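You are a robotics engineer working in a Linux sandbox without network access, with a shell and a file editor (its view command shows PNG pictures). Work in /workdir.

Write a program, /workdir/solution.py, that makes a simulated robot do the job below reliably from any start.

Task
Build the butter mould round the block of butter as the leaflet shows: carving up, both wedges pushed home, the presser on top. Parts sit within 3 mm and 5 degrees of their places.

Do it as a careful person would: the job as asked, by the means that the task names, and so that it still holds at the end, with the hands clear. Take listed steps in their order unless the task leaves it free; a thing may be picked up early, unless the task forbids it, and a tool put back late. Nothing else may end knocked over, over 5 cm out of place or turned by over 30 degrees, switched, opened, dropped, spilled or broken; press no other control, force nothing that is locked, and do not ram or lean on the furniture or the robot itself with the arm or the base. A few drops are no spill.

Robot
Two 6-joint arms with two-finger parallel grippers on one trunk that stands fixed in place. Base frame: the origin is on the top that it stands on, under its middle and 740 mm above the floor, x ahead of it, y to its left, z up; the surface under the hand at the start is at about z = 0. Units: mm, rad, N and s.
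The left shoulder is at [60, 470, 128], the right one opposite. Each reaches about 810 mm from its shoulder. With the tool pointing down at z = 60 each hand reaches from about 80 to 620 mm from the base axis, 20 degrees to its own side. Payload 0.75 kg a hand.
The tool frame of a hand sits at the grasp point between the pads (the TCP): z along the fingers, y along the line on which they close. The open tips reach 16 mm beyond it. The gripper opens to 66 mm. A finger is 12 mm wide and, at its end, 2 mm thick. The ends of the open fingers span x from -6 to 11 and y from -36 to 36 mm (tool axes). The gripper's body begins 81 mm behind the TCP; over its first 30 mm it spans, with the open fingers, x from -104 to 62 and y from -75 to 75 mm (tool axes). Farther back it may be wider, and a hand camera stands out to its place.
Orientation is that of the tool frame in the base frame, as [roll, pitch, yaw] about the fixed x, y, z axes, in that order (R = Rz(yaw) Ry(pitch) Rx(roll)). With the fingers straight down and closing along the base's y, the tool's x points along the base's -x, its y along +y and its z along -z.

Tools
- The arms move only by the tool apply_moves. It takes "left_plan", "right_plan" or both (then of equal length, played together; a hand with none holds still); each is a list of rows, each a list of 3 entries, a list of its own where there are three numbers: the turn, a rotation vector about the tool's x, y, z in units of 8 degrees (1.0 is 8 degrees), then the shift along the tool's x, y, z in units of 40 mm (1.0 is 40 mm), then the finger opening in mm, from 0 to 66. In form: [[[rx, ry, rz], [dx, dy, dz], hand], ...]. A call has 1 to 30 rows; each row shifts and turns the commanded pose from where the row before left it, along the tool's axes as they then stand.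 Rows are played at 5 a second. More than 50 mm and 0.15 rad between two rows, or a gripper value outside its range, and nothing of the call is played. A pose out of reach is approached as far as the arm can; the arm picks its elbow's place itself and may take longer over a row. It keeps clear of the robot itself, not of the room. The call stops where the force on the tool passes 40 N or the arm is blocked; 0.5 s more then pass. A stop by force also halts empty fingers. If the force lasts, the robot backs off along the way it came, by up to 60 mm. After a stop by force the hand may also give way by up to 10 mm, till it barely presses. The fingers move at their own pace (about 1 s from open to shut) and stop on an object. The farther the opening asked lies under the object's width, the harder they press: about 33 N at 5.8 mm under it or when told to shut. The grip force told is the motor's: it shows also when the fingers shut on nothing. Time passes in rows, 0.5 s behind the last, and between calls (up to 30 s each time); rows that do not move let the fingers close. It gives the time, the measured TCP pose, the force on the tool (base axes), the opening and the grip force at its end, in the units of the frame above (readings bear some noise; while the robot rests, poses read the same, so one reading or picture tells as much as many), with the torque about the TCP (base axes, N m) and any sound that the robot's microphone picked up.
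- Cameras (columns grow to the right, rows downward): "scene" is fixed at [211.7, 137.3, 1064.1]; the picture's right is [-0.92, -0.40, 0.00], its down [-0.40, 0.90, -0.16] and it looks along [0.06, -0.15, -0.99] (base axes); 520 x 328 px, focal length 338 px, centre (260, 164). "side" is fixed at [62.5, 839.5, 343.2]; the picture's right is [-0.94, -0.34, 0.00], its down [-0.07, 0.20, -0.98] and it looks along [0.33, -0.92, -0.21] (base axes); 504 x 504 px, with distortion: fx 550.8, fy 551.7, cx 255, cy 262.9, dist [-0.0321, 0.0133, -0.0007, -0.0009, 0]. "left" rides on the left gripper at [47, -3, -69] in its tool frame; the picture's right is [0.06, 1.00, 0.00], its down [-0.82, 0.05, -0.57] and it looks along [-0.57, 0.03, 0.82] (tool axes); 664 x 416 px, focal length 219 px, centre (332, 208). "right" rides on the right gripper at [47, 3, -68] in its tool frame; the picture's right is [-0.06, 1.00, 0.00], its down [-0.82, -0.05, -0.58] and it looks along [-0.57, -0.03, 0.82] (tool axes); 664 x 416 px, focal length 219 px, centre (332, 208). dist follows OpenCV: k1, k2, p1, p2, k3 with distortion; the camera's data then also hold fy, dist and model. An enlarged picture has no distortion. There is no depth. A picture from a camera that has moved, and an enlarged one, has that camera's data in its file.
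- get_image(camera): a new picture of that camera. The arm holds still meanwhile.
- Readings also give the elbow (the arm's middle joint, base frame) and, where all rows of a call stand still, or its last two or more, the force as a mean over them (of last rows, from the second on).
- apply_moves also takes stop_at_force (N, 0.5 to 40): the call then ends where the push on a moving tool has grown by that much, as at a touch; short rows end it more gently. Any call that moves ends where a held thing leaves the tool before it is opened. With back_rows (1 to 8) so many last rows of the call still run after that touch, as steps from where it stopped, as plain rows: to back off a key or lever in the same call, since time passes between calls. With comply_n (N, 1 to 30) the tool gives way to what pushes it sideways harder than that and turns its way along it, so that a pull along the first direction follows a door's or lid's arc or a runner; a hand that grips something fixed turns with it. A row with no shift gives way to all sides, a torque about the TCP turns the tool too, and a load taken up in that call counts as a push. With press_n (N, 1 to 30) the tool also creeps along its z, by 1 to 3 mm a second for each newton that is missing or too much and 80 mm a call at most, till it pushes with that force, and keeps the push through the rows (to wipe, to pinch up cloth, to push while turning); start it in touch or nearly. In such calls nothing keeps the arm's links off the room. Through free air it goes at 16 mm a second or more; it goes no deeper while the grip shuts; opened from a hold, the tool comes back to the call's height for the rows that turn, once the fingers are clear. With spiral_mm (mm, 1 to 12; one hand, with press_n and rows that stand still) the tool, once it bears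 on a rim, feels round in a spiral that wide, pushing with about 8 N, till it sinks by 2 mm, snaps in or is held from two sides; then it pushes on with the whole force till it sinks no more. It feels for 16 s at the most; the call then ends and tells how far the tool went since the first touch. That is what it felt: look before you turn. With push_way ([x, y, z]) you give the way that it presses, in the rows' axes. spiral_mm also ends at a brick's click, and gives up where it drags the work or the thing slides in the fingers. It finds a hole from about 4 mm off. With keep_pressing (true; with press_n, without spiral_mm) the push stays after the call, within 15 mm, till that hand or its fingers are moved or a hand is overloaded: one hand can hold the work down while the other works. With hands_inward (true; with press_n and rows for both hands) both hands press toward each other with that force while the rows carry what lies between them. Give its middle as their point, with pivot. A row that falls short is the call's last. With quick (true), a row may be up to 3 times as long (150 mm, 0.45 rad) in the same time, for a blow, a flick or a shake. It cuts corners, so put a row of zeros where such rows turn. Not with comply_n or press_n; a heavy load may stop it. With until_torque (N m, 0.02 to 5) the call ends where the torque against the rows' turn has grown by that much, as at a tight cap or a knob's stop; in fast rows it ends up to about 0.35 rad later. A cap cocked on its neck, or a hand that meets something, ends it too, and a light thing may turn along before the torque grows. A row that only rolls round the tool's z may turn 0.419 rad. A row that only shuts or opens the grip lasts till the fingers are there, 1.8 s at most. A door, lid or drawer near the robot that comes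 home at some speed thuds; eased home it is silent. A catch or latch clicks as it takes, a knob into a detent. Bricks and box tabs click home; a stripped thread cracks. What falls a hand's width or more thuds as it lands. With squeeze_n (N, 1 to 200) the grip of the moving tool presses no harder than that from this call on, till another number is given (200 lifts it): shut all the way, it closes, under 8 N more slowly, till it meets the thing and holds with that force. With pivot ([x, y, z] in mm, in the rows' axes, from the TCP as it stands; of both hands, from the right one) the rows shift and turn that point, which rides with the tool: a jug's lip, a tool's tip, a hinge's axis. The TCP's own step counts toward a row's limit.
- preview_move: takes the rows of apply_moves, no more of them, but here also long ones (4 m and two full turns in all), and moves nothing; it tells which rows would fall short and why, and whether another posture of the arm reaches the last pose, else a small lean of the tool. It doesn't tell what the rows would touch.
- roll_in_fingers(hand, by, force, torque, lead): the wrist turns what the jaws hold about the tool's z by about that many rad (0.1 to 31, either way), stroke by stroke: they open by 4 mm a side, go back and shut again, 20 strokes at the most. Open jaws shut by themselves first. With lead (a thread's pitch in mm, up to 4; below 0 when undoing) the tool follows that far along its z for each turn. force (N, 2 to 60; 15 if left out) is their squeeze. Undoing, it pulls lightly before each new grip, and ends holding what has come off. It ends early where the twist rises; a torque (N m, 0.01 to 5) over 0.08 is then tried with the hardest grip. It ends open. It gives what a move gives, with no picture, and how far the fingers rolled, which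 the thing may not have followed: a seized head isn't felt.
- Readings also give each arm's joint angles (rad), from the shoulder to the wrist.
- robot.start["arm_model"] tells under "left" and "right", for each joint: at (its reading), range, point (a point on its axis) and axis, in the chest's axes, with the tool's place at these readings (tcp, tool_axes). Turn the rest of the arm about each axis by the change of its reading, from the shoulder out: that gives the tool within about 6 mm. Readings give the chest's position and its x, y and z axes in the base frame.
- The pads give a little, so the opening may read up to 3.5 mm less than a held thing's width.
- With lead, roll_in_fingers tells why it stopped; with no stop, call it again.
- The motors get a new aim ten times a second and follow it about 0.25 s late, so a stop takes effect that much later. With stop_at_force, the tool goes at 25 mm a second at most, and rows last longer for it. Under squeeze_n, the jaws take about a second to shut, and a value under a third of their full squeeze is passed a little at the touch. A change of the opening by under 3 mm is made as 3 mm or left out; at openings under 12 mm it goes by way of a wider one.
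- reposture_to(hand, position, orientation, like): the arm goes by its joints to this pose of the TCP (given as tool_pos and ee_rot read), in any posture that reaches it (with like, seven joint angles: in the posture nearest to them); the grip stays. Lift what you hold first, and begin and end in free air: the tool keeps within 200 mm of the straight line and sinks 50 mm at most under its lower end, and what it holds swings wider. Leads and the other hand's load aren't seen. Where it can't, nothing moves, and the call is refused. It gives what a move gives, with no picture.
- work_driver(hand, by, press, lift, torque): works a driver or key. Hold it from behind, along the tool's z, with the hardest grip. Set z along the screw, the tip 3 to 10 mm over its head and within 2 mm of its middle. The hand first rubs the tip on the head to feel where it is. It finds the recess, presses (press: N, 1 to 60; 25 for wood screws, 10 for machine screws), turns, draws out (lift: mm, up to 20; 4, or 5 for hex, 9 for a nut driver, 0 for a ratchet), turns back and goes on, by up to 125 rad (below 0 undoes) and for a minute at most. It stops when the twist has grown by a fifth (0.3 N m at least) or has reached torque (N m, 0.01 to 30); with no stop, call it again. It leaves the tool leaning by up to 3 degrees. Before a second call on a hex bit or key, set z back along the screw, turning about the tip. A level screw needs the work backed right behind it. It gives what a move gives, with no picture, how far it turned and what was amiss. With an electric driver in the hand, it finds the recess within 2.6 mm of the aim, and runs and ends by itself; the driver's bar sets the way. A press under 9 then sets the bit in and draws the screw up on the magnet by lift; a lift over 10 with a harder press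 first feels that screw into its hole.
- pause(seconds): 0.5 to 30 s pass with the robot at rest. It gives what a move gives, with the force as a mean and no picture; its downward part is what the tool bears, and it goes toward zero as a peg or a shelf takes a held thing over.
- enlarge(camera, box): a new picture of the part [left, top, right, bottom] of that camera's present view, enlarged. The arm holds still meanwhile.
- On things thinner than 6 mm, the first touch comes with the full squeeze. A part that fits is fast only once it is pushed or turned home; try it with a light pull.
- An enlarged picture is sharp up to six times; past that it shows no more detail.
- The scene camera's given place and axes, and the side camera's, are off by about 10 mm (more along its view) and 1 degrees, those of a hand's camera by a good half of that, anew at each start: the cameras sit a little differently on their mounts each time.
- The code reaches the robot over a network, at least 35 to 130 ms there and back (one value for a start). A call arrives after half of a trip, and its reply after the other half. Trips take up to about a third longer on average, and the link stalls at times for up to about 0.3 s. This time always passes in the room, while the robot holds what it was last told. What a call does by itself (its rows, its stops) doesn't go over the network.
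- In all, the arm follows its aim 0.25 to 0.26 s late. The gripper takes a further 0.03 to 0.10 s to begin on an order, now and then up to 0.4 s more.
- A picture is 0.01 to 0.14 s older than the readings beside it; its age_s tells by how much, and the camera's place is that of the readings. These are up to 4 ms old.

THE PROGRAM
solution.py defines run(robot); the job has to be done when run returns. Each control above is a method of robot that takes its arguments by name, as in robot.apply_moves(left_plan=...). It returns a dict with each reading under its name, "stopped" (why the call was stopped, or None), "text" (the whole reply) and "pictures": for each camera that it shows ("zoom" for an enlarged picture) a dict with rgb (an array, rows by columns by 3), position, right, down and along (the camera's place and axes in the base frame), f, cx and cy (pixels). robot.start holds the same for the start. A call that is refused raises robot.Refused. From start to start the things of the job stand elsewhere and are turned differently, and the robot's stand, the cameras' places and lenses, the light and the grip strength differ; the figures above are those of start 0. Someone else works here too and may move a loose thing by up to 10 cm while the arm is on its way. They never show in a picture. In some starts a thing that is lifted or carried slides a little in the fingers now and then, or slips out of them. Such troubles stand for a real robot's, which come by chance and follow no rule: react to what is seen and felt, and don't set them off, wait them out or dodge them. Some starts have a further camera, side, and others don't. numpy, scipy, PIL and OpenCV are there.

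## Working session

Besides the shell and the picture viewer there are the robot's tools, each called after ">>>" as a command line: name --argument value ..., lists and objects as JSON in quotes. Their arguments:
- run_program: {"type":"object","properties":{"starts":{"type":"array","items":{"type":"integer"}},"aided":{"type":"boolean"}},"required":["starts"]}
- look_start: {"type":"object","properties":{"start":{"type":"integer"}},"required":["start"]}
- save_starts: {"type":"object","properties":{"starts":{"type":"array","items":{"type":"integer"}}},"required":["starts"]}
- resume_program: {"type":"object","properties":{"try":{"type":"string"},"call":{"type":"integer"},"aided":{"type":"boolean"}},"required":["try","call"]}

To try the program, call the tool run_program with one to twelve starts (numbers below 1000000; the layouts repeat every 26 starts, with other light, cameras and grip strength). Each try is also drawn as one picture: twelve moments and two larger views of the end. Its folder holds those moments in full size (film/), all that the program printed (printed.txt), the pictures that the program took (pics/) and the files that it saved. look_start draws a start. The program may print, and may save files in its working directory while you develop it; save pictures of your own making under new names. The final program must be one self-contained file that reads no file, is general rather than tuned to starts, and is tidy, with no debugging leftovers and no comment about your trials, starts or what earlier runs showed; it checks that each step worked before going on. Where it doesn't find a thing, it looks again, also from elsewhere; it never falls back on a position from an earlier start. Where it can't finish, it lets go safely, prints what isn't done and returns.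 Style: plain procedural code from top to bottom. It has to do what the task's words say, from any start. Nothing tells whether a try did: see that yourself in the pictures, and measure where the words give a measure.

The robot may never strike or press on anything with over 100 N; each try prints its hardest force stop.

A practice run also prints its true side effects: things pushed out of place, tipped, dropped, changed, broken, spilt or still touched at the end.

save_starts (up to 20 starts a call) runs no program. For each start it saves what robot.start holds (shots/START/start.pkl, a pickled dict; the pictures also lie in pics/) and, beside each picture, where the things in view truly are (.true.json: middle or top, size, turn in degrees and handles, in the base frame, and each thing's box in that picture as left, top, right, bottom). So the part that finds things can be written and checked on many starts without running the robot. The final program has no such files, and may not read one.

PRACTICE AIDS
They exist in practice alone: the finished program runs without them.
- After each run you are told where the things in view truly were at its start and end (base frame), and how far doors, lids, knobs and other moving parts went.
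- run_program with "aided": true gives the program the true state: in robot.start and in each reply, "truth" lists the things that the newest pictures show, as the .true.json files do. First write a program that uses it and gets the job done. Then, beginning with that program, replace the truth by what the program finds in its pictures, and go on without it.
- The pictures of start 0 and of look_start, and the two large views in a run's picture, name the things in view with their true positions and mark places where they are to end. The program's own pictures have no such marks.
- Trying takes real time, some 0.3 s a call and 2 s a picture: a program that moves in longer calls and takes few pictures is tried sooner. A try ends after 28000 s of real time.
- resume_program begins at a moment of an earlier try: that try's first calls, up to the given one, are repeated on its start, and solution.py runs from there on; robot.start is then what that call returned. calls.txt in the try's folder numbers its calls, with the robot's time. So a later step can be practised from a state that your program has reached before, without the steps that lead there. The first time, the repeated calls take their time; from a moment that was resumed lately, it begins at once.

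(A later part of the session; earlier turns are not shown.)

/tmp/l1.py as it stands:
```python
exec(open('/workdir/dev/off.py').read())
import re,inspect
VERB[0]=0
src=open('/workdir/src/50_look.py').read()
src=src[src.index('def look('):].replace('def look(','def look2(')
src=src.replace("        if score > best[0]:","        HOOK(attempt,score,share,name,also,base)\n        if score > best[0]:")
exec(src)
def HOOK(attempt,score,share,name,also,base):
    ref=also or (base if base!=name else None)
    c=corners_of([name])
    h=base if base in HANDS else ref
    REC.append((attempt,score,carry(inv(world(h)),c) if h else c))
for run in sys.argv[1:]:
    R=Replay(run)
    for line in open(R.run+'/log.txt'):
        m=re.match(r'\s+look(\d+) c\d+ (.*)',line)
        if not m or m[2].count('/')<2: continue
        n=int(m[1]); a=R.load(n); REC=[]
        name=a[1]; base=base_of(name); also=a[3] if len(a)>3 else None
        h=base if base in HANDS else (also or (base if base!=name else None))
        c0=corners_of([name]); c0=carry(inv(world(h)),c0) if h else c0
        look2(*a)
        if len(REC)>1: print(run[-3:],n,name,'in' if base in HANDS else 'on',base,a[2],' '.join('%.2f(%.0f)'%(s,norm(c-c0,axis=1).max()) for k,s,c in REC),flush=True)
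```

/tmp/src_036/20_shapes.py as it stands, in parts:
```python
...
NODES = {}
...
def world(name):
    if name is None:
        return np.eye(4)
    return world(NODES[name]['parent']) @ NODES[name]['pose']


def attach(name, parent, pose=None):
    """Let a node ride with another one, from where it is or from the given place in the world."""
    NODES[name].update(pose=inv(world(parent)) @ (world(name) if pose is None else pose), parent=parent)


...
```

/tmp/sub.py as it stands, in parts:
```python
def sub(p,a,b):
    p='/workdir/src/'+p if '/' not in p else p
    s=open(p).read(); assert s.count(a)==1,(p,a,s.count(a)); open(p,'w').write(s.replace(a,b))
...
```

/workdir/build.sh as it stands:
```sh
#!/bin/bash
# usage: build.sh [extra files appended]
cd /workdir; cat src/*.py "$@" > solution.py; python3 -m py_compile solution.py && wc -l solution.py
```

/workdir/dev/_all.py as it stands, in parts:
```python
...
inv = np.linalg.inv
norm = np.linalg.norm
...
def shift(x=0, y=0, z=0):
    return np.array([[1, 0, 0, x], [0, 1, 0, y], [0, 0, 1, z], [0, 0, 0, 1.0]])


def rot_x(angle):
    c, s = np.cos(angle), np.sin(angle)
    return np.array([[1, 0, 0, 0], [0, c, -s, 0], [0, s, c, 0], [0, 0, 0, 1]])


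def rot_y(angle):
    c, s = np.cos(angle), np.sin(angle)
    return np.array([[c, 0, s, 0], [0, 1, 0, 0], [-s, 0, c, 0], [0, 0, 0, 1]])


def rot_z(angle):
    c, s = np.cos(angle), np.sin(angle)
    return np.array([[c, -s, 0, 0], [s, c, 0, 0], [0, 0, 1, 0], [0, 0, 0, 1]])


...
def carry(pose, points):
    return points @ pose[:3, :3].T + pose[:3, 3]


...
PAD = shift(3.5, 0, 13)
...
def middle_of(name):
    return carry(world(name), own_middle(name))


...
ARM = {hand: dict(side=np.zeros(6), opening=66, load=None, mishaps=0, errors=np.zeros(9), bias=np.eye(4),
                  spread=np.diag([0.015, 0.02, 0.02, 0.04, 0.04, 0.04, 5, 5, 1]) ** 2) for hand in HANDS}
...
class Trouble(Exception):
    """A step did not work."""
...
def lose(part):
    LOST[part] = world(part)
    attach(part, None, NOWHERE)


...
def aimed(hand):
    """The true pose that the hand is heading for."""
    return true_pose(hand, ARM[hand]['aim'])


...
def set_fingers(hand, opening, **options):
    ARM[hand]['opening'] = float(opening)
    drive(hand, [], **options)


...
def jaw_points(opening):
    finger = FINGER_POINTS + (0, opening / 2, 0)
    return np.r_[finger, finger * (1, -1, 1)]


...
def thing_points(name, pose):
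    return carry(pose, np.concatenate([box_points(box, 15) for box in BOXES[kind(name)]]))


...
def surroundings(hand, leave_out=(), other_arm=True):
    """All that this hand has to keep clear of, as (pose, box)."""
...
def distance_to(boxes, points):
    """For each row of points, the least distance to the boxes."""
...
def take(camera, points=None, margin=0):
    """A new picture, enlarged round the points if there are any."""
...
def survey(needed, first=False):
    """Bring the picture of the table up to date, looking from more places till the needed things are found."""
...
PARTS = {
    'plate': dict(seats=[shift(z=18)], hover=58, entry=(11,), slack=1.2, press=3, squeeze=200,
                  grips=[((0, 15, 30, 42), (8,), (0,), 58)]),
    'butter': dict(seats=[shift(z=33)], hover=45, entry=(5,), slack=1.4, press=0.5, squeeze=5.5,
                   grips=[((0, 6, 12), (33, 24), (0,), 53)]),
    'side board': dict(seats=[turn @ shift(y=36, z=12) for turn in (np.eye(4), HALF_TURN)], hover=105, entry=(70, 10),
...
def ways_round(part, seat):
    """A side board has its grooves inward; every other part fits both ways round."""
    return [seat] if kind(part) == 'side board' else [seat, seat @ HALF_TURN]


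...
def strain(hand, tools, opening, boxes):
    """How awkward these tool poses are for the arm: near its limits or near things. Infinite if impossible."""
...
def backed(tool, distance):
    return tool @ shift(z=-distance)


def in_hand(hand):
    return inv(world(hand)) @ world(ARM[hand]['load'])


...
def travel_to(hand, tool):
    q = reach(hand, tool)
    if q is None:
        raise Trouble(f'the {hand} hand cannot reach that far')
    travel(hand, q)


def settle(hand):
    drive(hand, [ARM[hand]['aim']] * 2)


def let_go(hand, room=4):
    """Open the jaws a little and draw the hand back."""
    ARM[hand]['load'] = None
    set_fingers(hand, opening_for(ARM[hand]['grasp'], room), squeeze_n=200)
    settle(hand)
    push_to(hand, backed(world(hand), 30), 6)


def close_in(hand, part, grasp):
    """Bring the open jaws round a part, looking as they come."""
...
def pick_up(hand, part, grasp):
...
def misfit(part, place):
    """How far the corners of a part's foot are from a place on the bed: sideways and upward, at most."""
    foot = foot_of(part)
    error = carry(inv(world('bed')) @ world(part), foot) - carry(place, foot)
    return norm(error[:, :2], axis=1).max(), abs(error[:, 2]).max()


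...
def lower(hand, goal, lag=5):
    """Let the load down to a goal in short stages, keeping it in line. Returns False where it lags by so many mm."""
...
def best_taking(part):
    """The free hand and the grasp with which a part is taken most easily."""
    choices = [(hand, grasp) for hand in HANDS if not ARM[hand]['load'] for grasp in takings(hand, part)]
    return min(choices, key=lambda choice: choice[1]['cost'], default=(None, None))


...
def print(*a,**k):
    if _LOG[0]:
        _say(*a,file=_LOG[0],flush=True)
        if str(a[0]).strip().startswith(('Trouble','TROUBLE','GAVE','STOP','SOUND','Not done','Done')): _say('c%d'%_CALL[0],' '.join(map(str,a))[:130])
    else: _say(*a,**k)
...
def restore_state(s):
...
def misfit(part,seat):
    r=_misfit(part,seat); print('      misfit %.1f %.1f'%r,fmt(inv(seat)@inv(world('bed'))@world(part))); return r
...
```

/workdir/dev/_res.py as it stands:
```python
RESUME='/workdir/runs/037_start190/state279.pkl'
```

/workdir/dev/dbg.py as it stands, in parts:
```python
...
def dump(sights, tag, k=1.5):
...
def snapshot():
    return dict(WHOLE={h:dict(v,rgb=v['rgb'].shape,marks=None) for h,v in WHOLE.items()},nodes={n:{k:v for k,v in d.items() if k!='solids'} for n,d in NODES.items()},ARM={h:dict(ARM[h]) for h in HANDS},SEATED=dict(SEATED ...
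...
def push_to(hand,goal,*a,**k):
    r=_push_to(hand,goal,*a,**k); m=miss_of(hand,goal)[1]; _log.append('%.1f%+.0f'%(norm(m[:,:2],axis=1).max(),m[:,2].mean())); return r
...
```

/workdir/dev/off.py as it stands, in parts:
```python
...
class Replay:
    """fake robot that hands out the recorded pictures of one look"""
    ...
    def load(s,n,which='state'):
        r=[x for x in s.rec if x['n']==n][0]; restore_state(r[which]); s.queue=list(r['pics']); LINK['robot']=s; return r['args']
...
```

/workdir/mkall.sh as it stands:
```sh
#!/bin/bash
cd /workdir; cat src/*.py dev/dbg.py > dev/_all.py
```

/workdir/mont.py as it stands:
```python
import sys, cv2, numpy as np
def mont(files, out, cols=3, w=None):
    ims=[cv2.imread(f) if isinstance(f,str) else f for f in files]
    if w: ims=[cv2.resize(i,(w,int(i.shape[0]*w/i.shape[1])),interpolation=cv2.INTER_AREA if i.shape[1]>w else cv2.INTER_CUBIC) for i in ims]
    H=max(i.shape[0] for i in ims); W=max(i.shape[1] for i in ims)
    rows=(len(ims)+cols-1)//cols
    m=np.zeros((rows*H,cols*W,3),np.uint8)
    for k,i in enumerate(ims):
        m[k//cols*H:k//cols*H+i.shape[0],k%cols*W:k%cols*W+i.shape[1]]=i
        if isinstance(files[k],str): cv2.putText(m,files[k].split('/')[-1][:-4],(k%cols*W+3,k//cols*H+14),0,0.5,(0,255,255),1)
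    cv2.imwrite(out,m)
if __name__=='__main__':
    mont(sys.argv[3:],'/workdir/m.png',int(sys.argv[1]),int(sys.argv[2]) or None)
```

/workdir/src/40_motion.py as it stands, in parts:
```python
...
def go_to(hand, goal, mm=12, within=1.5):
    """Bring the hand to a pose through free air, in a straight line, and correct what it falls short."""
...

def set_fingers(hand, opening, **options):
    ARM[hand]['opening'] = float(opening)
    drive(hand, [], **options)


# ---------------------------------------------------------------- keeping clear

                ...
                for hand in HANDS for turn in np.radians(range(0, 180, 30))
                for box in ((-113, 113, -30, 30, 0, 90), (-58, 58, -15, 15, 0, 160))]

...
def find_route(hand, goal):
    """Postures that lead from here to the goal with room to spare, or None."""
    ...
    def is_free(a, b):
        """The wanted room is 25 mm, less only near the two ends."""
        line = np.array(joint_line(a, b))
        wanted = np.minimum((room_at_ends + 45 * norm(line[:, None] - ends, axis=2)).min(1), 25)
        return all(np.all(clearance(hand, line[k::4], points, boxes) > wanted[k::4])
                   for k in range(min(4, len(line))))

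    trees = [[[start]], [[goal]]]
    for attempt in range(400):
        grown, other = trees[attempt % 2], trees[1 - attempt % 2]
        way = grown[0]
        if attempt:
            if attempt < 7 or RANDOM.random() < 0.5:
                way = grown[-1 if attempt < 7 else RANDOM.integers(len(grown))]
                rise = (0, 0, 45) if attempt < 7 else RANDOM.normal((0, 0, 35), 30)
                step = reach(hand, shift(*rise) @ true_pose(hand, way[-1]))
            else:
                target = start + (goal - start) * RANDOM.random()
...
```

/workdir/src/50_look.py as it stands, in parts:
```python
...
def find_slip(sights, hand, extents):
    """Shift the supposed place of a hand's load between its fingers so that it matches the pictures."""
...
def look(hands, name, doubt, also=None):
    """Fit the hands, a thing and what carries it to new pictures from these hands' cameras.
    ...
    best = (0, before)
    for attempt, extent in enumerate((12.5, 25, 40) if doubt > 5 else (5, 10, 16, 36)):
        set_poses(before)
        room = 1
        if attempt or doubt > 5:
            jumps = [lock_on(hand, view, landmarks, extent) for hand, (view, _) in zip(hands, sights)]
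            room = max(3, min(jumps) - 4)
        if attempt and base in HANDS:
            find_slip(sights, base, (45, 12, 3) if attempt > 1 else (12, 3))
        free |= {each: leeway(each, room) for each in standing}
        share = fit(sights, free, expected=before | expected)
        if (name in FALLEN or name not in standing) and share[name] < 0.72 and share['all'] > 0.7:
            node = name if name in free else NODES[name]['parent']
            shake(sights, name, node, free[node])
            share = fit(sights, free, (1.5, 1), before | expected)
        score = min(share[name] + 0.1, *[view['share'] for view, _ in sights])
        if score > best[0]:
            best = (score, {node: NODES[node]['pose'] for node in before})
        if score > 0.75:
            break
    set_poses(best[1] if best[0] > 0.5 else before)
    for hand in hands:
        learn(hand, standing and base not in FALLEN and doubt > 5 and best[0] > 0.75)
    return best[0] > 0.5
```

```bash
cd /workdir && python3 - <<'EOF'
exec(open('/tmp/sub.py').read())
sub('src/40_motion.py','''        """The wanted room is 25 mm, less only near the two ends."""''','''        """The wanted room grows to 25 mm away from the two ends: more slowly, the longer the search goes on."""''')
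sub('src/40_motion.py','room_at_ends + 45 * norm','room_at_ends + growth * norm')
sub('src/40_motion.py','    for attempt in range(400):\n','    for attempt, growth in enumerate(np.geomspace(45, 11, 600)):\n')
sub('src/40_motion.py','(-113, 113, -30, 30, 0, 90)','(-118, 118, -32, 32, 0, 90)')
sub('src/50_look.py','        if score > best[0]:\n            best = (score, {node','        if score > best[0] + 0.04:\n            best = (score, {node')
sub('src/50_look.py','''            find_slip(sights, base, (45, 12, 3) if attempt > 1 else (12, 3))
''','''            find_slip(sights, base, (45, 12, 3) if attempt > 1 else (12, 3))
        if attempt % 2 and NODES[name]['parent'] == 'bed':
            NODES[name]['pose'] = NODES[name]['home']
''')
EOF
./mkall.sh; sed -n '/^def put/,/^def things/p' src/20_shapes.py; cat > /tmp/l2.py <<'EOF'
exec(open('/workdir/dev/off.py').read())
VERB[0]=0
for run,ns in (('051_start312',(55,57,58,61)),('048_start182',(56,)),('048_start303',(58,)),('051_start310',(67,))):
    R=Replay(run)
    for n in ns:
        a=R.load(n); name=a[1]; seat=min(PARTS['wedge']['seats'],key=lambda s:misfit(name,s)[0]); 
        seat=min(ways_round(name,seat),key=lambda s:misfit(name,s)[0]); m0=misfit(name,seat)
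        ok=look(*a); print(run,n,ok,np.round(m0,1),np.round(misfit(name,seat),1))
for f in ('383','385','386'):
    s,hand,goal=pickle.load(open(f'/workdir/runs/051_start315/route{f}.pkl','rb')); out=[]
    for i in range(5):
        restore_state(s); t=time.time(); r=find_route(hand,goal); out.append('%s/%.0fs'%(r and len(r),time.time()-t))
    print(out)
EOF
python3 /tmp/l2.py | grep -v "^  ROUTE"; python3 /tmp/p1.py 051_start313:80; python3 /tmp/p2.py | tail -3
```

```text
def put(name, parent, pose, solids=None):
    if solids is None:
        solids = SOLIDS.get(kind(name), ())
    NODES[name] = dict(parent=parent, pose=pose, home=pose, origin=NOWHERE, solids=solids)


def world(name):
    if name is None:
        return np.eye(4)
    return world(NODES[name]['parent']) @ NODES[name]['pose']


def attach(name, parent, pose=None):
    """Let a node ride with another one, from where it is or from the given place in the world."""
    NODES[name].update(pose=inv(world(parent)) @ (world(name) if pose is None else pose), parent=parent)


def move_node(name, pose):
    attach(name, NODES[name]['parent'], pose)


def set_poses(poses):
    for name, pose in poses.items():
        NODES[name]['pose'] = pose


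def rides_on(name, carrier):
    while name is not None and name != carrier:
        name = NODES[name]['parent']
    return name is not None


def things(carrier=None):
      misfit 0.4 1.2 [-0.2 -0.1 -1.2|-0.1 0.1 -0.6]
      misfit 105.7 1.2 [0.2 -89.6 -6.4|-0.1 -10.5 179.1]
      misfit 0.4 1.2 [-0.2 -0.1 -1.2|-0.1 0.1 -0.6]
      misfit 27.5 1.9 [0.2 0.1 -1.2|-0.2 -0.1 179.4]
      misfit 0.4 1.2 [-0.2 -0.1 -1.2|-0.1 0.1 -0.6]
      misfit 7.8 2.1 [-0.4 -7.7 1.3|2.6 0.3 -0.4]
051_start312 55 True [0.4 1.2] [7.8 2.1]
      misfit 5.0 5.4 [0.8 -5.0 4.6|4.5 0.0 -0.9]
      misfit 101.2 5.4 [-0.8 -85.4 -0.0|0.1 -3.4 179.1]
      misfit 5.0 5.4 [0.8 -5.0 4.6|4.5 0.0 -0.9]
      misfit 30.5 5.2 [-0.8 5.0 4.6|-0.0 7.0 178.9]
      misfit 5.0 5.4 [0.8 -5.0 4.6|4.5 0.0 -0.9]
      misfit 1.3 1.0 [1.3 -0.1 -0.9|-0.1 -0.3 -0.1]
051_start312 57 True [5.  5.4] [1.3 1. ]
      misfit 4.9 5.6 [1.0 -5.1 4.7|5.1 0.1 0.0]
      misfit 101.3 5.6 [-1.0 -85.3 0.0|-0.2 -2.4 180.0]
      misfit 4.9 5.6 [1.0 -5.1 4.7|5.1 0.1 0.0]
      misfit 30.7 5.2 [-1.0 5.1 4.7|0.2 -8.0 -179.8]
      misfit 4.9 5.6 [1.0 -5.1 4.7|5.1 0.1 0.0]
      misfit 1.7 3.4 [-1.5 -0.9 3.1|0.3 -1.1 -0.2]
051_start312 58 True [4.9 5.6] [1.7 3.4]
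      misfit 5.2 2.7 [-1.0 -5.2 1.5|6.1 -1.2 0.1]
      misfit 101.0 2.7 [1.0 -84.9 -3.2|-1.8 0.8 -179.8]
      misfit 5.2 2.7 [-1.0 -5.2 1.5|6.1 -1.2 0.1]
      misfit 30.8 2.1 [1.0 5.2 1.5|-1.8 -9.6 -179.6]
      misfit 5.2 2.7 [-1.0 -5.2 1.5|6.1 -1.2 0.1]
      misfit 1.6 3.3 [0.7 -1.6 3.2|0.2 -0.2 -0.0]
051_start312 61 True [5.2 2.7] [1.6 3.3]
      misfit 1.0 8.5 [0.7 -0.4 8.3|-1.2 0.5 -2.0]
      misfit 106.0 8.5 [-0.7 -90.4 3.0|-0.6 -12.2 177.6]
      misfit 1.0 8.5 [0.7 -0.4 8.3|-1.2 0.5 -2.0]
      misfit 27.9 9.2 [-0.7 0.4 8.3|-0.8 -1.9 178.0]
      misfit 1.0 8.5 [0.7 -0.4 8.3|-1.2 0.5 -2.0]
      misfit 1.4 1.1 [-0.1 -1.3 -1.1|-1.1 0.2 -0.0]
048_start182 56 True [1.  8.5] [1.4 1.1]
      misfit 0.7 7.5 [-0.1 -0.4 7.3|1.1 -0.4 2.6]
      misfit 106.2 7.5 [0.1 -90.3 2.1|-0.4 8.6 -177.2]
      misfit 0.7 7.5 [-0.1 -0.4 7.3|1.1 -0.4 2.6]
      misfit 27.4 8.0 [0.1 0.4 7.3|-0.6 -1.6 -177.4]
      misfit 0.7 7.5 [-0.1 -0.4 7.3|1.1 -0.4 2.6]
      misfit 0.2 0.1 [0.1 -0.1 0.1|-0.0 -0.0 0.7]
048_start303 58 True [0.7 7.5] [0.2 0.1]
      misfit 1.3 0.8 [-0.9 0.8 0.7|-0.4 0.4 0.1]
      misfit 106.7 0.8 [0.9 -90.7 -4.6|0.7 11.1 -179.5]
      misfit 1.3 0.8 [-0.9 0.8 0.7|-0.4 0.4 0.1]
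      misfit 28.5 1.6 [0.9 -0.8 0.7|0.7 0.7 -179.9]
      misfit 1.3 0.8 [-0.9 0.8 0.7|-0.4 0.4 0.1]
      misfit 1.1 1.4 [-0.8 0.8 -1.2|0.0 0.5 -0.2]
051_start310 67 True [1.3 0.8] [1.1 1.4]
['3/4s', '3/2s', '3/2s', '3/2s', '3/4s']
['4/2s', '3/2s', '3/1s', '3/2s', '3/2s']
['3/2s', '3/2s', '3/3s', '3/3s', '3/2s']
051_start313:80 ['butter'] [('left', 327), ('right', 0)]
PLAN c0 butter left 2.1 at[ 0. -0. 33.] z[ 0.5 -0.1 -0.9] x[ 0.9 -0.   0.5] 12s
   seat True
15 [np.float64(3.0), np.float64(3.3), np.float64(3.3), np.float64(3.5), np.float64(3.6)]
PLAN c0 tie bar 1 right 3.4 at[-0. -0.  8.] z[-0. -0. -1.] x[ 1. -0.  0.] 2s
('right', np.float64(3.39601787359148))
```

```bash
cd /workdir && sed -i 's/if score > best\[0\] + 0.04:/if score > best[0] + 0.07:/' src/50_look.py && ./mkall.sh && sed -i 's/^for f in (.383.*/for f in ():/' /tmp/l2.py && python3 /tmp/l2.py | grep -v "^  "; sed -i "s/if not m or m\[2\].count('\/')<2: continue/if not m or m[2].count('\/')<2 or int(m[1]) not in (55,56,57,58): continue/" /tmp/l1.py; sed -i 's/if score > best\[0\]:/if score > best[0] + 0.07:/g' /tmp/l1.py; python3 /tmp/l1.py 051_start312 048_start182 048_start303
```

```text
051_start312 55 True [0.4 1.2] [1.3 0.9]
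051_start312 57 True [5.  5.4] [1.3 1. ]
051_start312 58 True [4.9 5.6] [1.7 3.4]
051_start312 61 True [5.2 2.7] [1.6 3.3]
048_start182 56 True [1.  8.5] [1.4 1.1]
048_start303 58 True [0.7 7.5] [0.2 0.1]
051_start310 67 True [1.3 0.8] [1.1 1.4]
312 55 wedge 1 in right 0 0.74(1) 0.80(13)
312 57 wedge 1 on bed 0 0.60(1) 0.85(14)
312 58 wedge 1 on bed 25 0.70(4) 0.83(13)
182 56 wedge 1 on bed 0 0.52(5) 0.81(10)
303 58 wedge 1 on bed 0 0.57(2) 0.81(8)
```

```bash
cd /workdir; cat res.sh dev/res.py dev/drop.py dev/first3.py; sed -n 30,60p dev/dbg.py | cut -c1-260; sed -n 134,143p dev/dbg.py | cut -c1-260; grep -n "end board" src/20_shapes.py; grep -n "^FINGER\|^PAD" -A3 src/20_shapes.py; grep PLAN runs/051_start316/log.txt | cut -c1-60
```

```text
#!/bin/bash
# usage: res.sh RUN CALL [extras]  -> solution.py that goes on from that run's saved state
cd /workdir; echo "RESUME='/workdir/runs/$1/state$(printf %03d $2).pkl'" > dev/_res.py; shift; shift; ./build.sh dev/dbg.py dev/_res.py dev/res.py "$@"
def _run(robot):
    LINK['robot']=robot
    restore_state(_pickle.load(open(RESUME,'rb'))); note(robot.start); _N[0]=500
    _CALL[0]=int(RESUME[-7:-4]) if RESUME[-8]=='e' else int(RESUME[-8:-4])
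    build(not FORCE)
    for hand in HANDS:
        if ARM[hand]['load']: works(put_down,hand)
        works(park,hand)
    print('Done',steps_left())
FORCE=False
# practice harness: opens the jaws under way, once for each listed kind
_DROP=dict(left=None,right=None); _NOW=[0]; _RNG=[None]
_pick_up=pick_up; _take_hold=take_hold
def take_hold(hand,part,grasp):
    _take_hold(hand,part,grasp)
    if _RNG[0] is None: _RNG[0]=np.random.default_rng(int(abs(world('bed')[0,3]*977)))
    if kind(part) in DROPS and part not in FALLEN and base_of(part)==hand and not ARM[OTHER[hand]]['load']:
        DROPS.remove(kind(part)); _DROP[hand]=_NOW[0]+_RNG[0].uniform(2.5,11); print('  ARMED',part,'%.1f'%(_DROP[hand]-_NOW[0]))
_getattr=_Robot.__getattr__
def _ga(s,n):
    f=_getattr(s,n)
    def call(**k):
        for h in HANDS:
            if not ARM[h]['load']: _DROP[h]=None
            elif n=='apply_moves' and _DROP[h] is not None and h+'_plan' in k:
                rows=k[h+'_plan']; i=max(0,int((_DROP[h]-_NOW[0])/0.2))
                if i<len(rows):
                    k[h+'_plan']=[r if j<i else [r[0],r[1],min(66,ARM[h]['grasp']['width']+10)] for j,r in enumerate(rows)]
        rep=f(**k); _NOW[0]=rep.get('t',_NOW[0]); return rep
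    return call
_Robot.__getattr__=_ga
DROPS=['plate','butter','side board','side board']
_steps_left=steps_left
def steps_left(): return [s for s in _steps_left() if s in('plate','butter','side board')]
    cnt={}
    for t in truth:
        k=TRUE.get(t['name'])
        if not k: continue
        cnt[k]=cnt.get(k,0)+1
        name=k+' %d'%cnt[k] if k in('side board','end board','wedge','tie bar') else k
        put(name,None,shift(t['centre'][0],t['centre'][1],t['foot_top_z'][0])@rot_z(np.radians(t['yaw']+90*(k in('end board','tie bar')))))
def rack_truth():
    for n in list(NODES):
        r={'side board':'long rack','end board':'short rack','wedge':'wedge rack'}.get(kind(n))
        if r and r in NODES: attach(n,r); NODES[n]['home']=NODES[n]['pose']
def snapshot():
    return dict(WHOLE={h:dict(v,rgb=v['rgb'].shape,marks=None) for h,v in WHOLE.items()},nodes={n:{k:v for k,v in d.items() if k!='solids'} for n,d in NODES.items()},ARM={h:dict(ARM[h]) for h in HANDS},SEATED=dict(SEATED),LOST=dict(LOST),FALLEN=set(FALLEN),cal
def restore_state(s):
    WHOLE.update({h:dict(v,rgb=np.zeros(v['rgb'],np.float32)) for h,v in s.get('WHOLE',{}).items()})
    LOST.clear(); FALLEN.clear(); FALLEN.update(s.get('FALLEN',())); NODES.clear(); SEATED.clear(); SEATED.update(s['SEATED'])
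    for h in HANDS: ARM[h].update(errors=np.zeros(9),spread=np.diag([0.015, 0.02, 0.02, 0.04, 0.04, 0.04, 5, 5, 1]) ** 2); ARM[h].update(s['ARM'][h])
    for h in HANDS:
        if 'width' in ARM[h] and 'grasp' not in ARM[h]: ARM[h]['grasp']=dict(width=ARM[h]['width'],rough=False)
    for n,d in s['nodes'].items():
        put(n,None,None,GRIPPER if n in HANDS else FINGER if n.endswith('finger 1') else mirrored(FINGER,1,-1)[len(FINGER):] if n.endswith('finger 2') else None); NODES[n].update(d)
    if isinstance(s.get('LOST'),dict): LOST.update(s['LOST'])
    else:
        for p in s.get('LOST',[]): o=s['ORIGIN'][p]; NODES[p]['origin']=world(o['parent'])@o['pose']; lose(p)
class _Robot:
    def __init__(s,r): s.r=r; s.start=r.start; s.Refused=r.Refused
    def __getattr__(s,n):
        def call(**k):
            rep=getattr(s.r,n)(**k); _CALL[0]+=1
            if n in('enlarge','get_image'):
                p=rep['pictures']['zoom' if n=='enlarge' else k['camera']]; _PICS.append({a:b for a,b in p.items() if a!='rgb'})
_run=run
def run(robot):
    t=_time.time(); _LOG[0]=open('log.txt','w')
    try: _run(_Robot(robot))
    except Trouble as e: print('GAVE UP',e)
    finally:
        _pickle.dump(_REC,open('looks.pkl','wb')); _say('real %.0f s, cpu %.0f s'%(_time.time()-t,_time.process_time()),'seated',len(SEATED),'looks',_N[0])
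_fit_mount=fit_mount
def fit_mount(hand,view):
    r=_fit_mount(hand,view); print('MOUNT',hand,'%.2f'%r[0],r[1][:3,3]-NODES[hand+' camera']['home'][:3,3]); return r
89:    'end board': [block(-34.5, 34.5, -5, 5, 4.5, 79, 'beech'), bevelled_foot(34.5, 5)],
115:PAD = shift(3.5, 0, 13)
116:FINGER_OUTLINES = [oblong(-1.5, 8.4, -0.15, 1.45, 16), oblong(-16.55, 16.55, 4.06, 19.6, -25),
117-                   oblong(-27, 27, 7, 30, -58), oblong(-22, 22, 7, 30, -81)]
118:FINGER = [loft(FINGER_OUTLINES[1], FINGER_OUTLINES[0], 'black'),
119-          dict(loft(FINGER_OUTLINES[2], FINGER_OUTLINES[1], 'black'), edges=np.zeros((0, 2, 3)))]
120-GRIPPER_BOXES = [(-30, 25, -75, 75, -112, -81), (38, 64, -14, 14, -108, -76), (-45, 30, -32, 32, -230, -112),
121-                 (-108, -45, -26, 26, -162, -105)]
PLAN c28 plate left 1.7 at[-30.  -0.   8.] z[ 0.2 -0.  -1. ]
PLAN c67 butter left 0.2 at[-0.  0. 33.] z[-0. -0. -1.] x[ 1
PLAN c107 side board 1 right 4.0 at[22.  0. 76.] z[-0.5 -0. 
PLAN c175 side board 2 left 0.3 at[-0. -0. 76.] z[ 0. -0. -1
PLAN c224 end board 1 right 0.3 at[ 0. -0. 72.] z[ 0.2  0.  
PLAN c266 end board 2 right 0.2 at[ 0. -0. 72.] z[ 0. -0. -1
PLAN c308 wedge 2 right 0.4 at[-0.  0. 87.] z[-0.  -0.2 -1. 
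PLAN c361 wedge 1 right 0.2 at[-0. -0. 87.] z[-0.  0. -1.] x
PLAN c413 tie bar 2 right 0.4 at[-0. -0.  8.] z[-0. -0. -1.]
PLAN c457 tie bar 1 right 0.7 at[12.  0.  8.] z[-0.2  0.  -1
PLAN c498 presser right 0.1 at[-0. -0. 47.] z[-0.2 -0.  -1. 
```

```bash
cd /workdir && cat > dev/flat0.py <<'EOF'
# practice harness: lays an end board flat on the table
def topple(part, near=(330,-120), way=1):
    hand,grasp=best_taking(part); pick_up(hand,part,grasp)
    boxes,best=surroundings(hand),(1e9,None)
    for x,y,turn in itertools.product(range(140,540,40),range(-500,501,40),np.radians(range(0,360,30))):
        pose=shift(x,y,4)@rot_z(turn)@rot_x(0.45*way)
        flat=shift(x,y,5)@rot_z(turn)@rot_x(np.pi/2*way)
        cost=-min(distance_to(boxes,thing_points(part,flat)[None])[0],90)/10+norm(np.array([x,y])-near)/150
        if cost<best[0]:
            tool=pose@inv(in_hand(hand)); cost+=strain(hand,[tool,backed(tool,40),shift(z=50)@tool],30,boxes)
            if cost<best[0]: best=(cost,tool)
    travel_to(hand,shift(z=50)@best[1]); lower(hand,best[1]); attach(part,None); let_go(hand,8); push_to(hand,backed(world(hand),20)); lose(part)
def keep(): _pickle.dump(snapshot(),open('state%03d.pkl'%_CALL[0],'wb')); print('Done: kept',_CALL[0])
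EOF
cat > dev/flat1.py <<'EOF'
def build(fine):
    topple('end board 1'); survey(['end board 1']); keep()
EOF
./build.sh dev/dbg.py dev/flat0.py dev/flat1.py; sed -n '/^def bevelled_foot/,/^def /p' src/20_shapes.py
```

```text
2313 solution.py
def bevelled_foot(x, y):
    return loft(oblong(2.3 - x, x - 2.3, 2.3 - y, y - 2.3, 0), oblong(-x, x, -y, y, 4.5), 'beech')


def turned(x, outline, stuff, sides=12):
```

>>> run_program --starts '[316]' --aided true

```text
start 316: the program ran to its end; ended at 168 s after 107 calls; force stops 0; side effects: none; picture: runs/052_start316/film.png
truly, at the start (base frame, mm): butter mould bed middle [220.0, -32.0, 32.0], turned -172.0 degrees; carved wheat plate middle [224.0, 122.0, 8.0], turned 175.0 degrees; block of cold butter middle [252.0, 345.0, 28.0], turned -174.0 degrees; grooved side board middle [389.0, 290.0, 61.0], turned -101.0 degrees; grooved side board middle [440.0, 280.0, 61.0], turned -101.0 degrees; end board middle [284.0, -243.0, 48.0], turned 3.0 degrees; end board middle [336.0, -240.0, 48.0], turned 3.0 degrees; wedge middle [443.0, -267.0, 57.0], turned -62.0 degrees; tie bar middle [348.0, -400.0, 8.0], turned 172.0 degrees; wedge middle [472.0, -322.0, 57.0], turned -62.0 degrees; tie bar middle [226.0, -372.0, 8.0], turned 57.0 degrees; presser middle [446.0, -91.0, 30.0], turned 40.0 degrees; short drying block middle [310.0, -241.0, 12.0], turned -87.0 degrees; wedge block middle [458.0, -295.0, 18.0], turned -62.0 degrees; long drying block middle [415.0, 285.0, 12.0], turned -101.0 degrees; butter slab middle [283.0, 326.0, 3.0], turned -84.0 degrees
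truly, at the end (base frame, mm): butter mould bed middle [220.0, -32.0, 32.0], turned -172.0 degrees; carved wheat plate middle [224.0, 122.0, 8.0], turned 175.0 degrees; block of cold butter middle [252.0, 345.0, 28.0], turned -174.0 degrees; grooved side board middle [389.0, 290.0, 61.0], turned -101.0 degrees; grooved side board middle [440.0, 280.0, 61.0], turned -101.0 degrees; end board middle [119.0, -220.0, 5.0], turned -61.0 degrees; end board middle [335.0, -240.0, 48.0], turned 3.0 degrees; wedge middle [443.0, -267.0, 57.0], turned -62.0 degrees; tie bar middle [348.0, -400.0, 8.0], turned 172.0 degrees; wedge middle [472.0, -322.0, 57.0], turned -62.0 degrees; tie bar middle [226.0, -372.0, 8.0], turned 57.0 degrees; presser middle [446.0, -91.0, 30.0], turned 40.0 degrees; butter slab middle [283.0, 326.0, 3.0], turned -84.0 degrees; short drying block middle [309.0, -241.0, 12.0], turned -87.0 degrees; long drying block middle [415.0, 285.0, 12.0], turned -101.0 degrees; wedge block middle [458.0, -295.0, 18.0], turned -62.0 degrees
c106 Done: kept 106
c107 Not done: plate, butter, side board, end board, wedge, tie bar, presser
real 139 s, cpu 31 s seated 0 looks 3
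```

```bash
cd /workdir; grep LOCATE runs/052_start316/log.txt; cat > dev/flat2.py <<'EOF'
def build(fine):
    part='end board 1'; hand='right'
    for squeeze in (8,200):
        boxes=surroundings(hand,(),False); best=(np.inf,None)
        P=world(part); mid=middle_of(part)
        for sx,flip,lean in itertools.product((-1,1),(0,np.pi),(0,-15,15)):
            corner=carry(P,np.array([sx*34.5,0,79])); inward=P[:3,:3]@np.array([-sx,0,-1])/2**.5
            spot=corner+inward*14; spot[2]=4.5
            tool=shift(*spot)@rot_z(np.arctan2(inward[1],inward[0])+flip)@rot_y(np.radians(lean))@rot_x(np.pi)@inv(PAD)
            c=abs(lean)/15+strain(hand,[tool,backed(tool,55)],62,boxes)
            if c<best[0]: best=(c,tool)
        print('Done: cost',best[0])
        grasp=dict(pose=inv(P)@best[1],width=38,room=12,rough=True,lift=90)
        set_fingers(hand,62,squeeze_n=200); travel_to(hand,backed(best[1],55)); close_in(hand,part,grasp)
        set_fingers(hand,0,squeeze_n=squeeze); settle(hand); print('Done: gap',ARM[hand]['gap'])
        for k in range(3): settle(hand); print('Done: gap',ARM[hand]['gap'])
        cv2.imwrite(f'x{squeeze}a.png',take(hand)['rgb'][...,::-1])
        if ARM[hand]['gap']>10:
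            for k in range(4):
                push_to(hand,shift(z=25)@aimed(hand),5); print('Done: lifted gap',ARM[hand]['gap'])
            cv2.imwrite(f'x{squeeze}b.png',take(hand)['rgb'][...,::-1])
            if ARM[hand]['gap']>10: return
        set_fingers(hand,62); push_to(hand,backed(world(hand),50)); lose(part); survey([part])
EOF
./res.sh 052_start316 106 dev/flat0.py dev/flat2.py
```

```text
LOCATE c80 end board 1 0.95 3 [ 117.3 -218.     5.4] yaw 29 tilt 90 z 0..11 6s TRUTH [119.0, -220.0, 5.0] -61.0 90 [0.0, 10.0] TRUTH [335.0, -240.0, 48.0] 3.0 0 [8.0, 87.0]
LOCATE c106 end board 1 0.90 4 [ 117.5 -218.2    5.2] yaw -151 tilt 90 z 0..10 6s TRUTH [119.0, -220.0, 5.0] -61.0 90 [0.0, 10.0] TRUTH [335.0, -240.0, 48.0] 3.0 0 [8.0, 87.0]
2345 solution.py
```

>>> resume_program --try "052_start316" --call 106 --aided true

```text
start 316: the program ran to its end; ended at 383 s after 138 calls; force stops 1, the hardest at 70 N; side effects: none; picture: runs/053_start316/film.png
truly, at the start (base frame, mm): butter mould bed middle [220.0, -32.0, 32.0], turned -172.0 degrees; carved wheat plate middle [224.0, 122.0, 8.0], turned 175.0 degrees; block of cold butter middle [252.0, 345.0, 28.0], turned -174.0 degrees; grooved side board middle [389.0, 290.0, 61.0], turned -101.0 degrees; grooved side board middle [440.0, 280.0, 61.0], turned -101.0 degrees; end board middle [284.0, -243.0, 48.0], turned 3.0 degrees; end board middle [336.0, -240.0, 48.0], turned 3.0 degrees; wedge middle [443.0, -267.0, 57.0], turned -62.0 degrees; tie bar middle [348.0, -400.0, 8.0], turned 172.0 degrees; wedge middle [472.0, -322.0, 57.0], turned -62.0 degrees; tie bar middle [226.0, -372.0, 8.0], turned 57.0 degrees; presser middle [446.0, -91.0, 30.0], turned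 40.0 degrees; short drying block middle [310.0, -241.0, 12.0], turned -87.0 degrees; wedge block middle [458.0, -295.0, 18.0], turned -62.0 degrees; long drying block middle [415.0, 285.0, 12.0], turned -101.0 degrees; butter slab middle [283.0, 326.0, 3.0], turned -84.0 degrees
truly, at the end (base frame, mm): butter mould bed middle [220.0, -32.0, 32.0], turned -172.0 degrees; carved wheat plate middle [224.0, 122.0, 8.0], turned 175.0 degrees; block of cold butter middle [252.0, 345.0, 28.0], turned -174.0 degrees; grooved side board middle [389.0, 290.0, 61.0], turned -101.0 degrees; grooved side board middle [440.0, 280.0, 61.0], turned -101.0 degrees; end board middle [133.0, -245.0, 5.0], turned -60.0 degrees; end board middle [335.0, -240.0, 48.0], turned 3.0 degrees; wedge middle [443.0, -267.0, 57.0], turned -62.0 degrees; tie bar middle [348.0, -400.0, 8.0], turned 172.0 degrees; wedge middle [472.0, -322.0, 57.0], turned -62.0 degrees; tie bar middle [226.0, -372.0, 8.0], turned 57.0 degrees; presser middle [446.0, -91.0, 30.0], turned 40.0 degrees; butter slab middle [283.0, 326.0, 3.0], turned -84.0 degrees; short drying block middle [309.0, -241.0, 12.0], turned -87.0 degrees; long drying block middle [415.0, 285.0, 12.0], turned -101.0 degrees; wedge block middle [458.0, -295.0, 18.0], turned -62.0 degrees
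c106 Done: cost 0.05959077676167093
c117 Done: gap 0.0
c118 Done: gap 0.0
c119 Done: gap 0.0
c120 Done: gap 0.0
[ WARN:0@96.909] global loadsave.cpp:1063 imwrite_ Unsupported depth image for selected encoder is fallbacked to CV_8U.
c122   STOP 122 stopped in row 1 (right hand): the force on the tool passed its limit at 70 N (the readings are from after the stop); t
c175 Done: cost 0.06018834223169596
c185 Done: gap 0.0
c186 Done: gap 0.0
c187 Done: gap 0.0
c188 Done: gap 0.0
c244 Done ['plate', 'butter', 'side board', 'end board', 'wedge', 'tie bar', 'presser']
real 158 s, cpu 30 s seated 0 looks 506
```

```bash
cd /workdir && cut -c1-900 runs/053_start316/log.txt | head -20; sed -n 108,126p runs/053_start316/calls.txt | tr '\n' ';'; python3 mont.py 2 700 runs/053_start316/d503.jpg runs/053_start316/x8a.png; ls runs/053_start316 | head -30 | tr '\n' ' '
```

```text
Done: cost 0.05959077676167093
  look500 c110  0.96 v0.96 r[-0.1 -1.7 -0.3|0.1 0.1 -0.1] go
  look501 c112  0.96 v0.96 go 1.4+1
  look502 c114  0.95 v0.95 go 0.6+1
Done: gap 0.0
Done: gap 0.0
Done: gap 0.0
Done: gap 0.0
  STOP 122 stopped in row 1 (right hand): the force on the tool passed its limit at 70 N (the readings are from after the stop); the commanded pose is now the measured one | t: 188.3 left_tool_pos: [249.8, 307.0, 370.1] left_ee_rot: [-3.133, -0.005, 2.43] left_wrist_force: [-0.3, 0.4, -0.1] left_mean force: [-0.11, 0.12, -0.42] left_ft_torque: [0.0, 0.0, -0.02] left_finge
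SEARCH scene camera 1 missing ['leaflet']
SEARCH left camera 1 missing ['leaflet']
SEARCH right camera 1 missing ['leaflet']
LOCATE c151 end board 1 0.95 3 [ 137.7 -222.     5.4] yaw 32 tilt 90 z 0..11 5s TRUTH [139.0, -224.0, 5.0] -58.0 90 [0.0, 10.0] TRUTH [335.0, -240.0, 48.0] 3.0 0 [8.0, 87.0]
LOCATE c175 end board 1 0.93 4 [ 138.  -222.2    5.3] yaw -148 tilt 90 z 0..11 5s TRUTH [139.0, -224.0, 5.0] -58.0 90 [0.0, 10.0] TRUTH [335.0, -240.0, 48.0] 3.0 0 [8.0, 87.0]
Done: cost 0.06018834223169596
  look503 c178  0.96 v0.96 r[-1.5 -0.7 -0.5|0.0 -0.0 -0.1] go 0.8+0 1.6-1
  look504 c180  0.97 v0.97 go 0.1+1
  look505 c182  0.96 v0.96 go 0.4+1
Done: gap 0.0
Done: gap 0.0
108 168.7 s apply_moves;109 173.1 s apply_moves;110 173.2 s enlarge;111 174.8 s apply_moves;112 175.0 s enlarge;113 176.2 s apply_moves;114 176.3 s enlarge;115 177.4 s apply_moves;116 182.1 s apply_moves;117 183.3 s apply_moves;118 184.5 s apply_moves;119 185.7 s apply_moves;120 187.0 s apply_moves;121 187.1 s get_image;122 188.3 s apply_moves;123 190.6 s apply_moves;124 194.8 s apply_moves;125 199.5 s apply_moves;126 203.9 s apply_moves;calls.txt d500.jpg d501.jpg d502.jpg d503.jpg d504.jpg d505.jpg film film.png locate151.pkl locate175.pkl locate217.pkl locate243.pkl log.txt looks.pkl pics printed.txt solution.py x200a.png x8a.png 
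```

View /workdir/m.png

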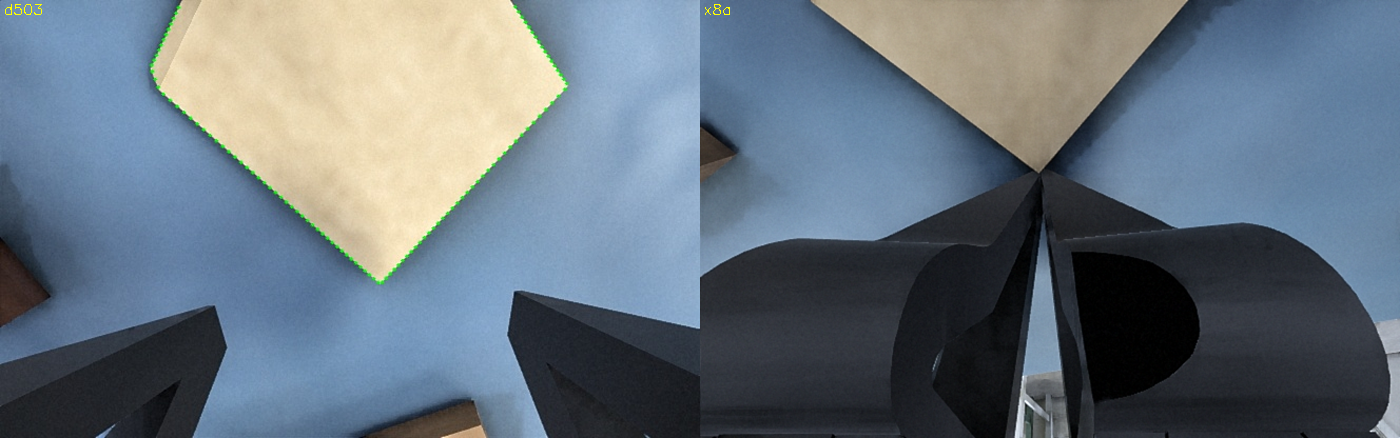

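```bash
cd /workdir && grep -h "passed its limit" runs/*/log.txt /dev/null | cut -c1-110 | head -20; grep -l "passed its limit" runs/*/log.txt; sed -n 58,72p dev/dbg.py | cut -c1-330; python3 - <<'EOF'
exec(open('/workdir/dev/off.py').read())
R=Replay('053_start316'); np.set_printoptions(precision=2)
for n in (502,505):
    R.load(n); h='right'; print(n, carry(world(h),jaw_points(62))[:,2].min(), world(h)[:3,3], ARM[h]['force'])
EOF
```

```text
  STOP 253 stopped in row 2 (left hand): the force on the tool passed its limit at 40 N (the readings are from
  STOP 122 stopped in row 1 (right hand): the force on the tool passed its limit at 70 N (the readings are fro
runs/027_start55/log.txt
runs/053_start316/log.txt
            rep=getattr(s.r,n)(**k); _CALL[0]+=1
            if n in('enlarge','get_image'):
                p=rep['pictures']['zoom' if n=='enlarge' else k['camera']]; _PICS.append({a:b for a,b in p.items() if a!='rgb'})
            for key in rep:
                if 'sound' in key or 'hear' in key: print('  SOUND',_CALL[0],rep[key])
            if n=='apply_moves':
                _TRAIL.append((_CALL[0],rep['t'],{h:(rep[h+'_tool_pos'],rep[h+'_finger_gap']) for h in HANDS}))
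                for key in rep:
                    if 'out of reach' in key: print('  SHORT',_CALL[0],key[:5],str(rep[key])[-110:])
            if 'truth' in rep and n in('enlarge','get_image'): _TRUTH[0]=(_CALL[0],rep['truth'])
            if rep.get('stopped'): print('  STOP',_CALL[0],rep['stopped'],'|',rep['text'][:200].replace('\n',' '))
            return rep
        return call
_fit=fit; _FITS=[]
def fit(sights,free,*a,**k):Traceback (most recent call last):
  File "<stdin>", line 2, in <module>
  File "<string>", line 37, in __init__
FileNotFoundError: [Errno 2] No such file or directory: '/workdir/runs/053_start316/pics/000_left.json'
```

```bash
cd /workdir && cat > dev/flat3.py <<'EOF'
_set_fingers=set_fingers
def tell(tag):
    h='right'; print('Done:',tag,'gap',ARM[h]['gap'],'tip z %.1f'%carry(world(h),jaw_points(ARM[h]['gap']))[:,2].min(),'F',ARM[h]['force'],world(h)[:3,3])
def set_fingers(hand,opening,**k):
    tell('before'); _set_fingers(hand,opening,**k); tell('after')
    if _CALL[0]>121: raise Trouble('enough')
EOF
./res.sh 052_start316 106 dev/flat0.py dev/flat2.py dev/flat3.py
```

```text
2351 solution.py
```

>>> resume_program --try "052_start316" --call 106 --aided true

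```text
start 316: the program ran to its end; ended at 190 s after 17 calls; force stops 1, the hardest at 61 N; side effects: none; picture: runs/054_start316/film.png
truly, at the start (base frame, mm): butter mould bed middle [220.0, -32.0, 32.0], turned -172.0 degrees; carved wheat plate middle [224.0, 122.0, 8.0], turned 175.0 degrees; block of cold butter middle [252.0, 345.0, 28.0], turned -174.0 degrees; grooved side board middle [389.0, 290.0, 61.0], turned -101.0 degrees; grooved side board middle [440.0, 280.0, 61.0], turned -101.0 degrees; end board middle [284.0, -243.0, 48.0], turned 3.0 degrees; end board middle [336.0, -240.0, 48.0], turned 3.0 degrees; wedge middle [443.0, -267.0, 57.0], turned -62.0 degrees; tie bar middle [348.0, -400.0, 8.0], turned 172.0 degrees; wedge middle [472.0, -322.0, 57.0], turned -62.0 degrees; tie bar middle [226.0, -372.0, 8.0], turned 57.0 degrees; presser middle [446.0, -91.0, 30.0], turned 40.0 degrees; short drying block middle [310.0, -241.0, 12.0], turned -87.0 degrees; wedge block middle [458.0, -295.0, 18.0], turned -62.0 degrees; long drying block middle [415.0, 285.0, 12.0], turned -101.0 degrees; butter slab middle [283.0, 326.0, 3.0], turned -84.0 degrees
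truly, at the end (base frame, mm): butter mould bed middle [220.0, -32.0, 32.0], turned -172.0 degrees; carved wheat plate middle [224.0, 122.0, 8.0], turned 175.0 degrees; block of cold butter middle [252.0, 345.0, 28.0], turned -174.0 degrees; grooved side board middle [389.0, 290.0, 61.0], turned -101.0 degrees; grooved side board middle [440.0, 280.0, 61.0], turned -101.0 degrees; end board middle [138.0, -225.0, 5.0], turned -63.0 degrees; end board middle [335.0, -240.0, 48.0], turned 3.0 degrees; wedge middle [443.0, -267.0, 57.0], turned -62.0 degrees; tie bar middle [348.0, -400.0, 8.0], turned 172.0 degrees; wedge middle [472.0, -322.0, 57.0], turned -62.0 degrees; tie bar middle [226.0, -372.0, 8.0], turned 57.0 degrees; presser middle [446.0, -91.0, 30.0], turned 40.0 degrees; short drying block middle [309.0, -241.0, 12.0], turned -87.0 degrees; butter slab middle [283.0, 326.0, 3.0], turned -84.0 degrees; wedge block middle [458.0, -295.0, 18.0], turned -62.0 degrees; long drying block middle [415.0, 285.0, 12.0], turned -101.0 degrees
c106 Done: cost 0.05959077676167093
c106 Done: before gap 65.8 tip z 301.6 F [ 0.5  1.1 -1.7] [ 206.2 -480.1  318.8]
c107 Done: after gap 61.8 tip z 301.8 F [ 0.2  1.4 -1.4] [ 205.4 -479.6  319.1]
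c116 Done: before gap 61.7 tip z -0.1 F [ 0.1 -0.6  4. ] [  78.5 -204.7   16.3]
c117 Done: after gap 0.0 tip z 0.3 F [1.  1.8 2.7] [  78.4 -203.2   16.3]
c118 Done: gap 0.0
c119 Done: gap 0.0
c120 Done: gap 0.0
c121 Done: gap 0.0
[ WARN:0@15.949] global loadsave.cpp:1063 imwrite_ Unsupported depth image for selected encoder is fallbacked to CV_8U.
c122 Done: before gap 0.0 tip z 0.3 F [1.2 0.6 3.4] [  78.4 -203.2   16.3]
c123   STOP 123 stopped in row 1 (right hand): the force on the tool passed its limit at 61 N (the readings are from after the stop); t
c123 Done: after gap 43.7 tip z 0.7 F [ 1.3 -2.8  2.8] [  72.9 -222.6   18.3]
c123 GAVE UP enough
real 15 s, cpu 1 s seated 0 looks 503
```

```bash
cd /workdir && python3 - <<'EOF'
exec(open('/tmp/sub.py').read())
sub('src/40_motion.py','''def set_fingers(hand, opening, **options):
''','''def set_fingers(hand, opening, **options):
    """Open or shut the jaws. Tips that rest on the table are raised first, since they could stick as they part."""
    lowest = carry(aimed(hand), jaw_points(ARM[hand]['gap']))[:, 2].min()
    if opening > ARM[hand]['opening'] and lowest < 2.5:
        push_to(hand, shift(z=3.5 - lowest) @ aimed(hand))
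''')
EOF
cat > dev/flat2.py <<'EOF'
def tell(tag,h='right'):
    print('Done:',tag,'gap',ARM[h]['gap'],'tip z %.1f'%carry(world(h),jaw_points(ARM[h]['gap']))[:,2].min(),'F',ARM[h]['force'],world(h)[:3,3])
def snap(h,name): cv2.imwrite(name+'.png',take(h)['rgb'][...,::-1].astype(np.uint8))
def build(fine):
    part='end board 1'; hand='right'
    for squeeze in (5,12):
        boxes=surroundings(hand,(),False); best=(np.inf,None)
        P=world(part); ahead=P[:3,2]; spot=P[:3,3]*(1,1,0)+(0,0,4.8)
        for flip,edge in ((0,-1.5),(np.pi,8.4)):
            tool=shift(*spot-5*ahead)@rot_z(np.arctan2(ahead[1],ahead[0])+flip)@rot_y(np.pi)@shift(-edge,0,-16)
            c=strain(hand,[tool,backed(tool,55)],66,boxes)+(flip==0)*2
            if c<best[0]: best=(c,tool,flip)
        print('Done: cost',best[0],best[2], best[1][:3,0]@ahead)
        grasp=dict(pose=inv(P)@best[1],width=65,room=12,rough=True,lift=90)
        set_fingers(hand,66,squeeze_n=200); travel_to(hand,backed(best[1],55)); close_in(hand,part,grasp); tell('down')
        look([hand],part,4); go_to(hand,shift(*ahead*5)@world(part)@grasp['pose'],3,1);  push_to(hand,shift(*ahead*5)@aimed(hand),3); tell('in'); snap(hand,f'x{squeeze}a')
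        set_fingers(hand,0,squeeze_n=squeeze); settle(hand); tell('shut'); snap(hand,f'x{squeeze}b')
        if ARM[hand]['gap']>50:
            start=aimed(hand)
            for a in np.radians((15,30,50,70,90)):
                push_to(hand,shift(*ahead*78*(1-np.cos(a))+(0,0,78*np.sin(a)))@start,5); tell('arc')
                if ARM[hand]['gap']<50: break
            snap(hand,f'x{squeeze}c')
            if ARM[hand]['gap']>50:
                push_to(hand,shift(z=30)@aimed(hand),5); tell('up')
                for k in range(5): settle(hand); tell('wait')
                return
        set_fingers(hand,62); push_to(hand,backed(world(hand),50)); lose(part); survey([part])
EOF
./res.sh 052_start316 106 dev/flat0.py dev/flat2.py
```

```text
2354 solution.py
```

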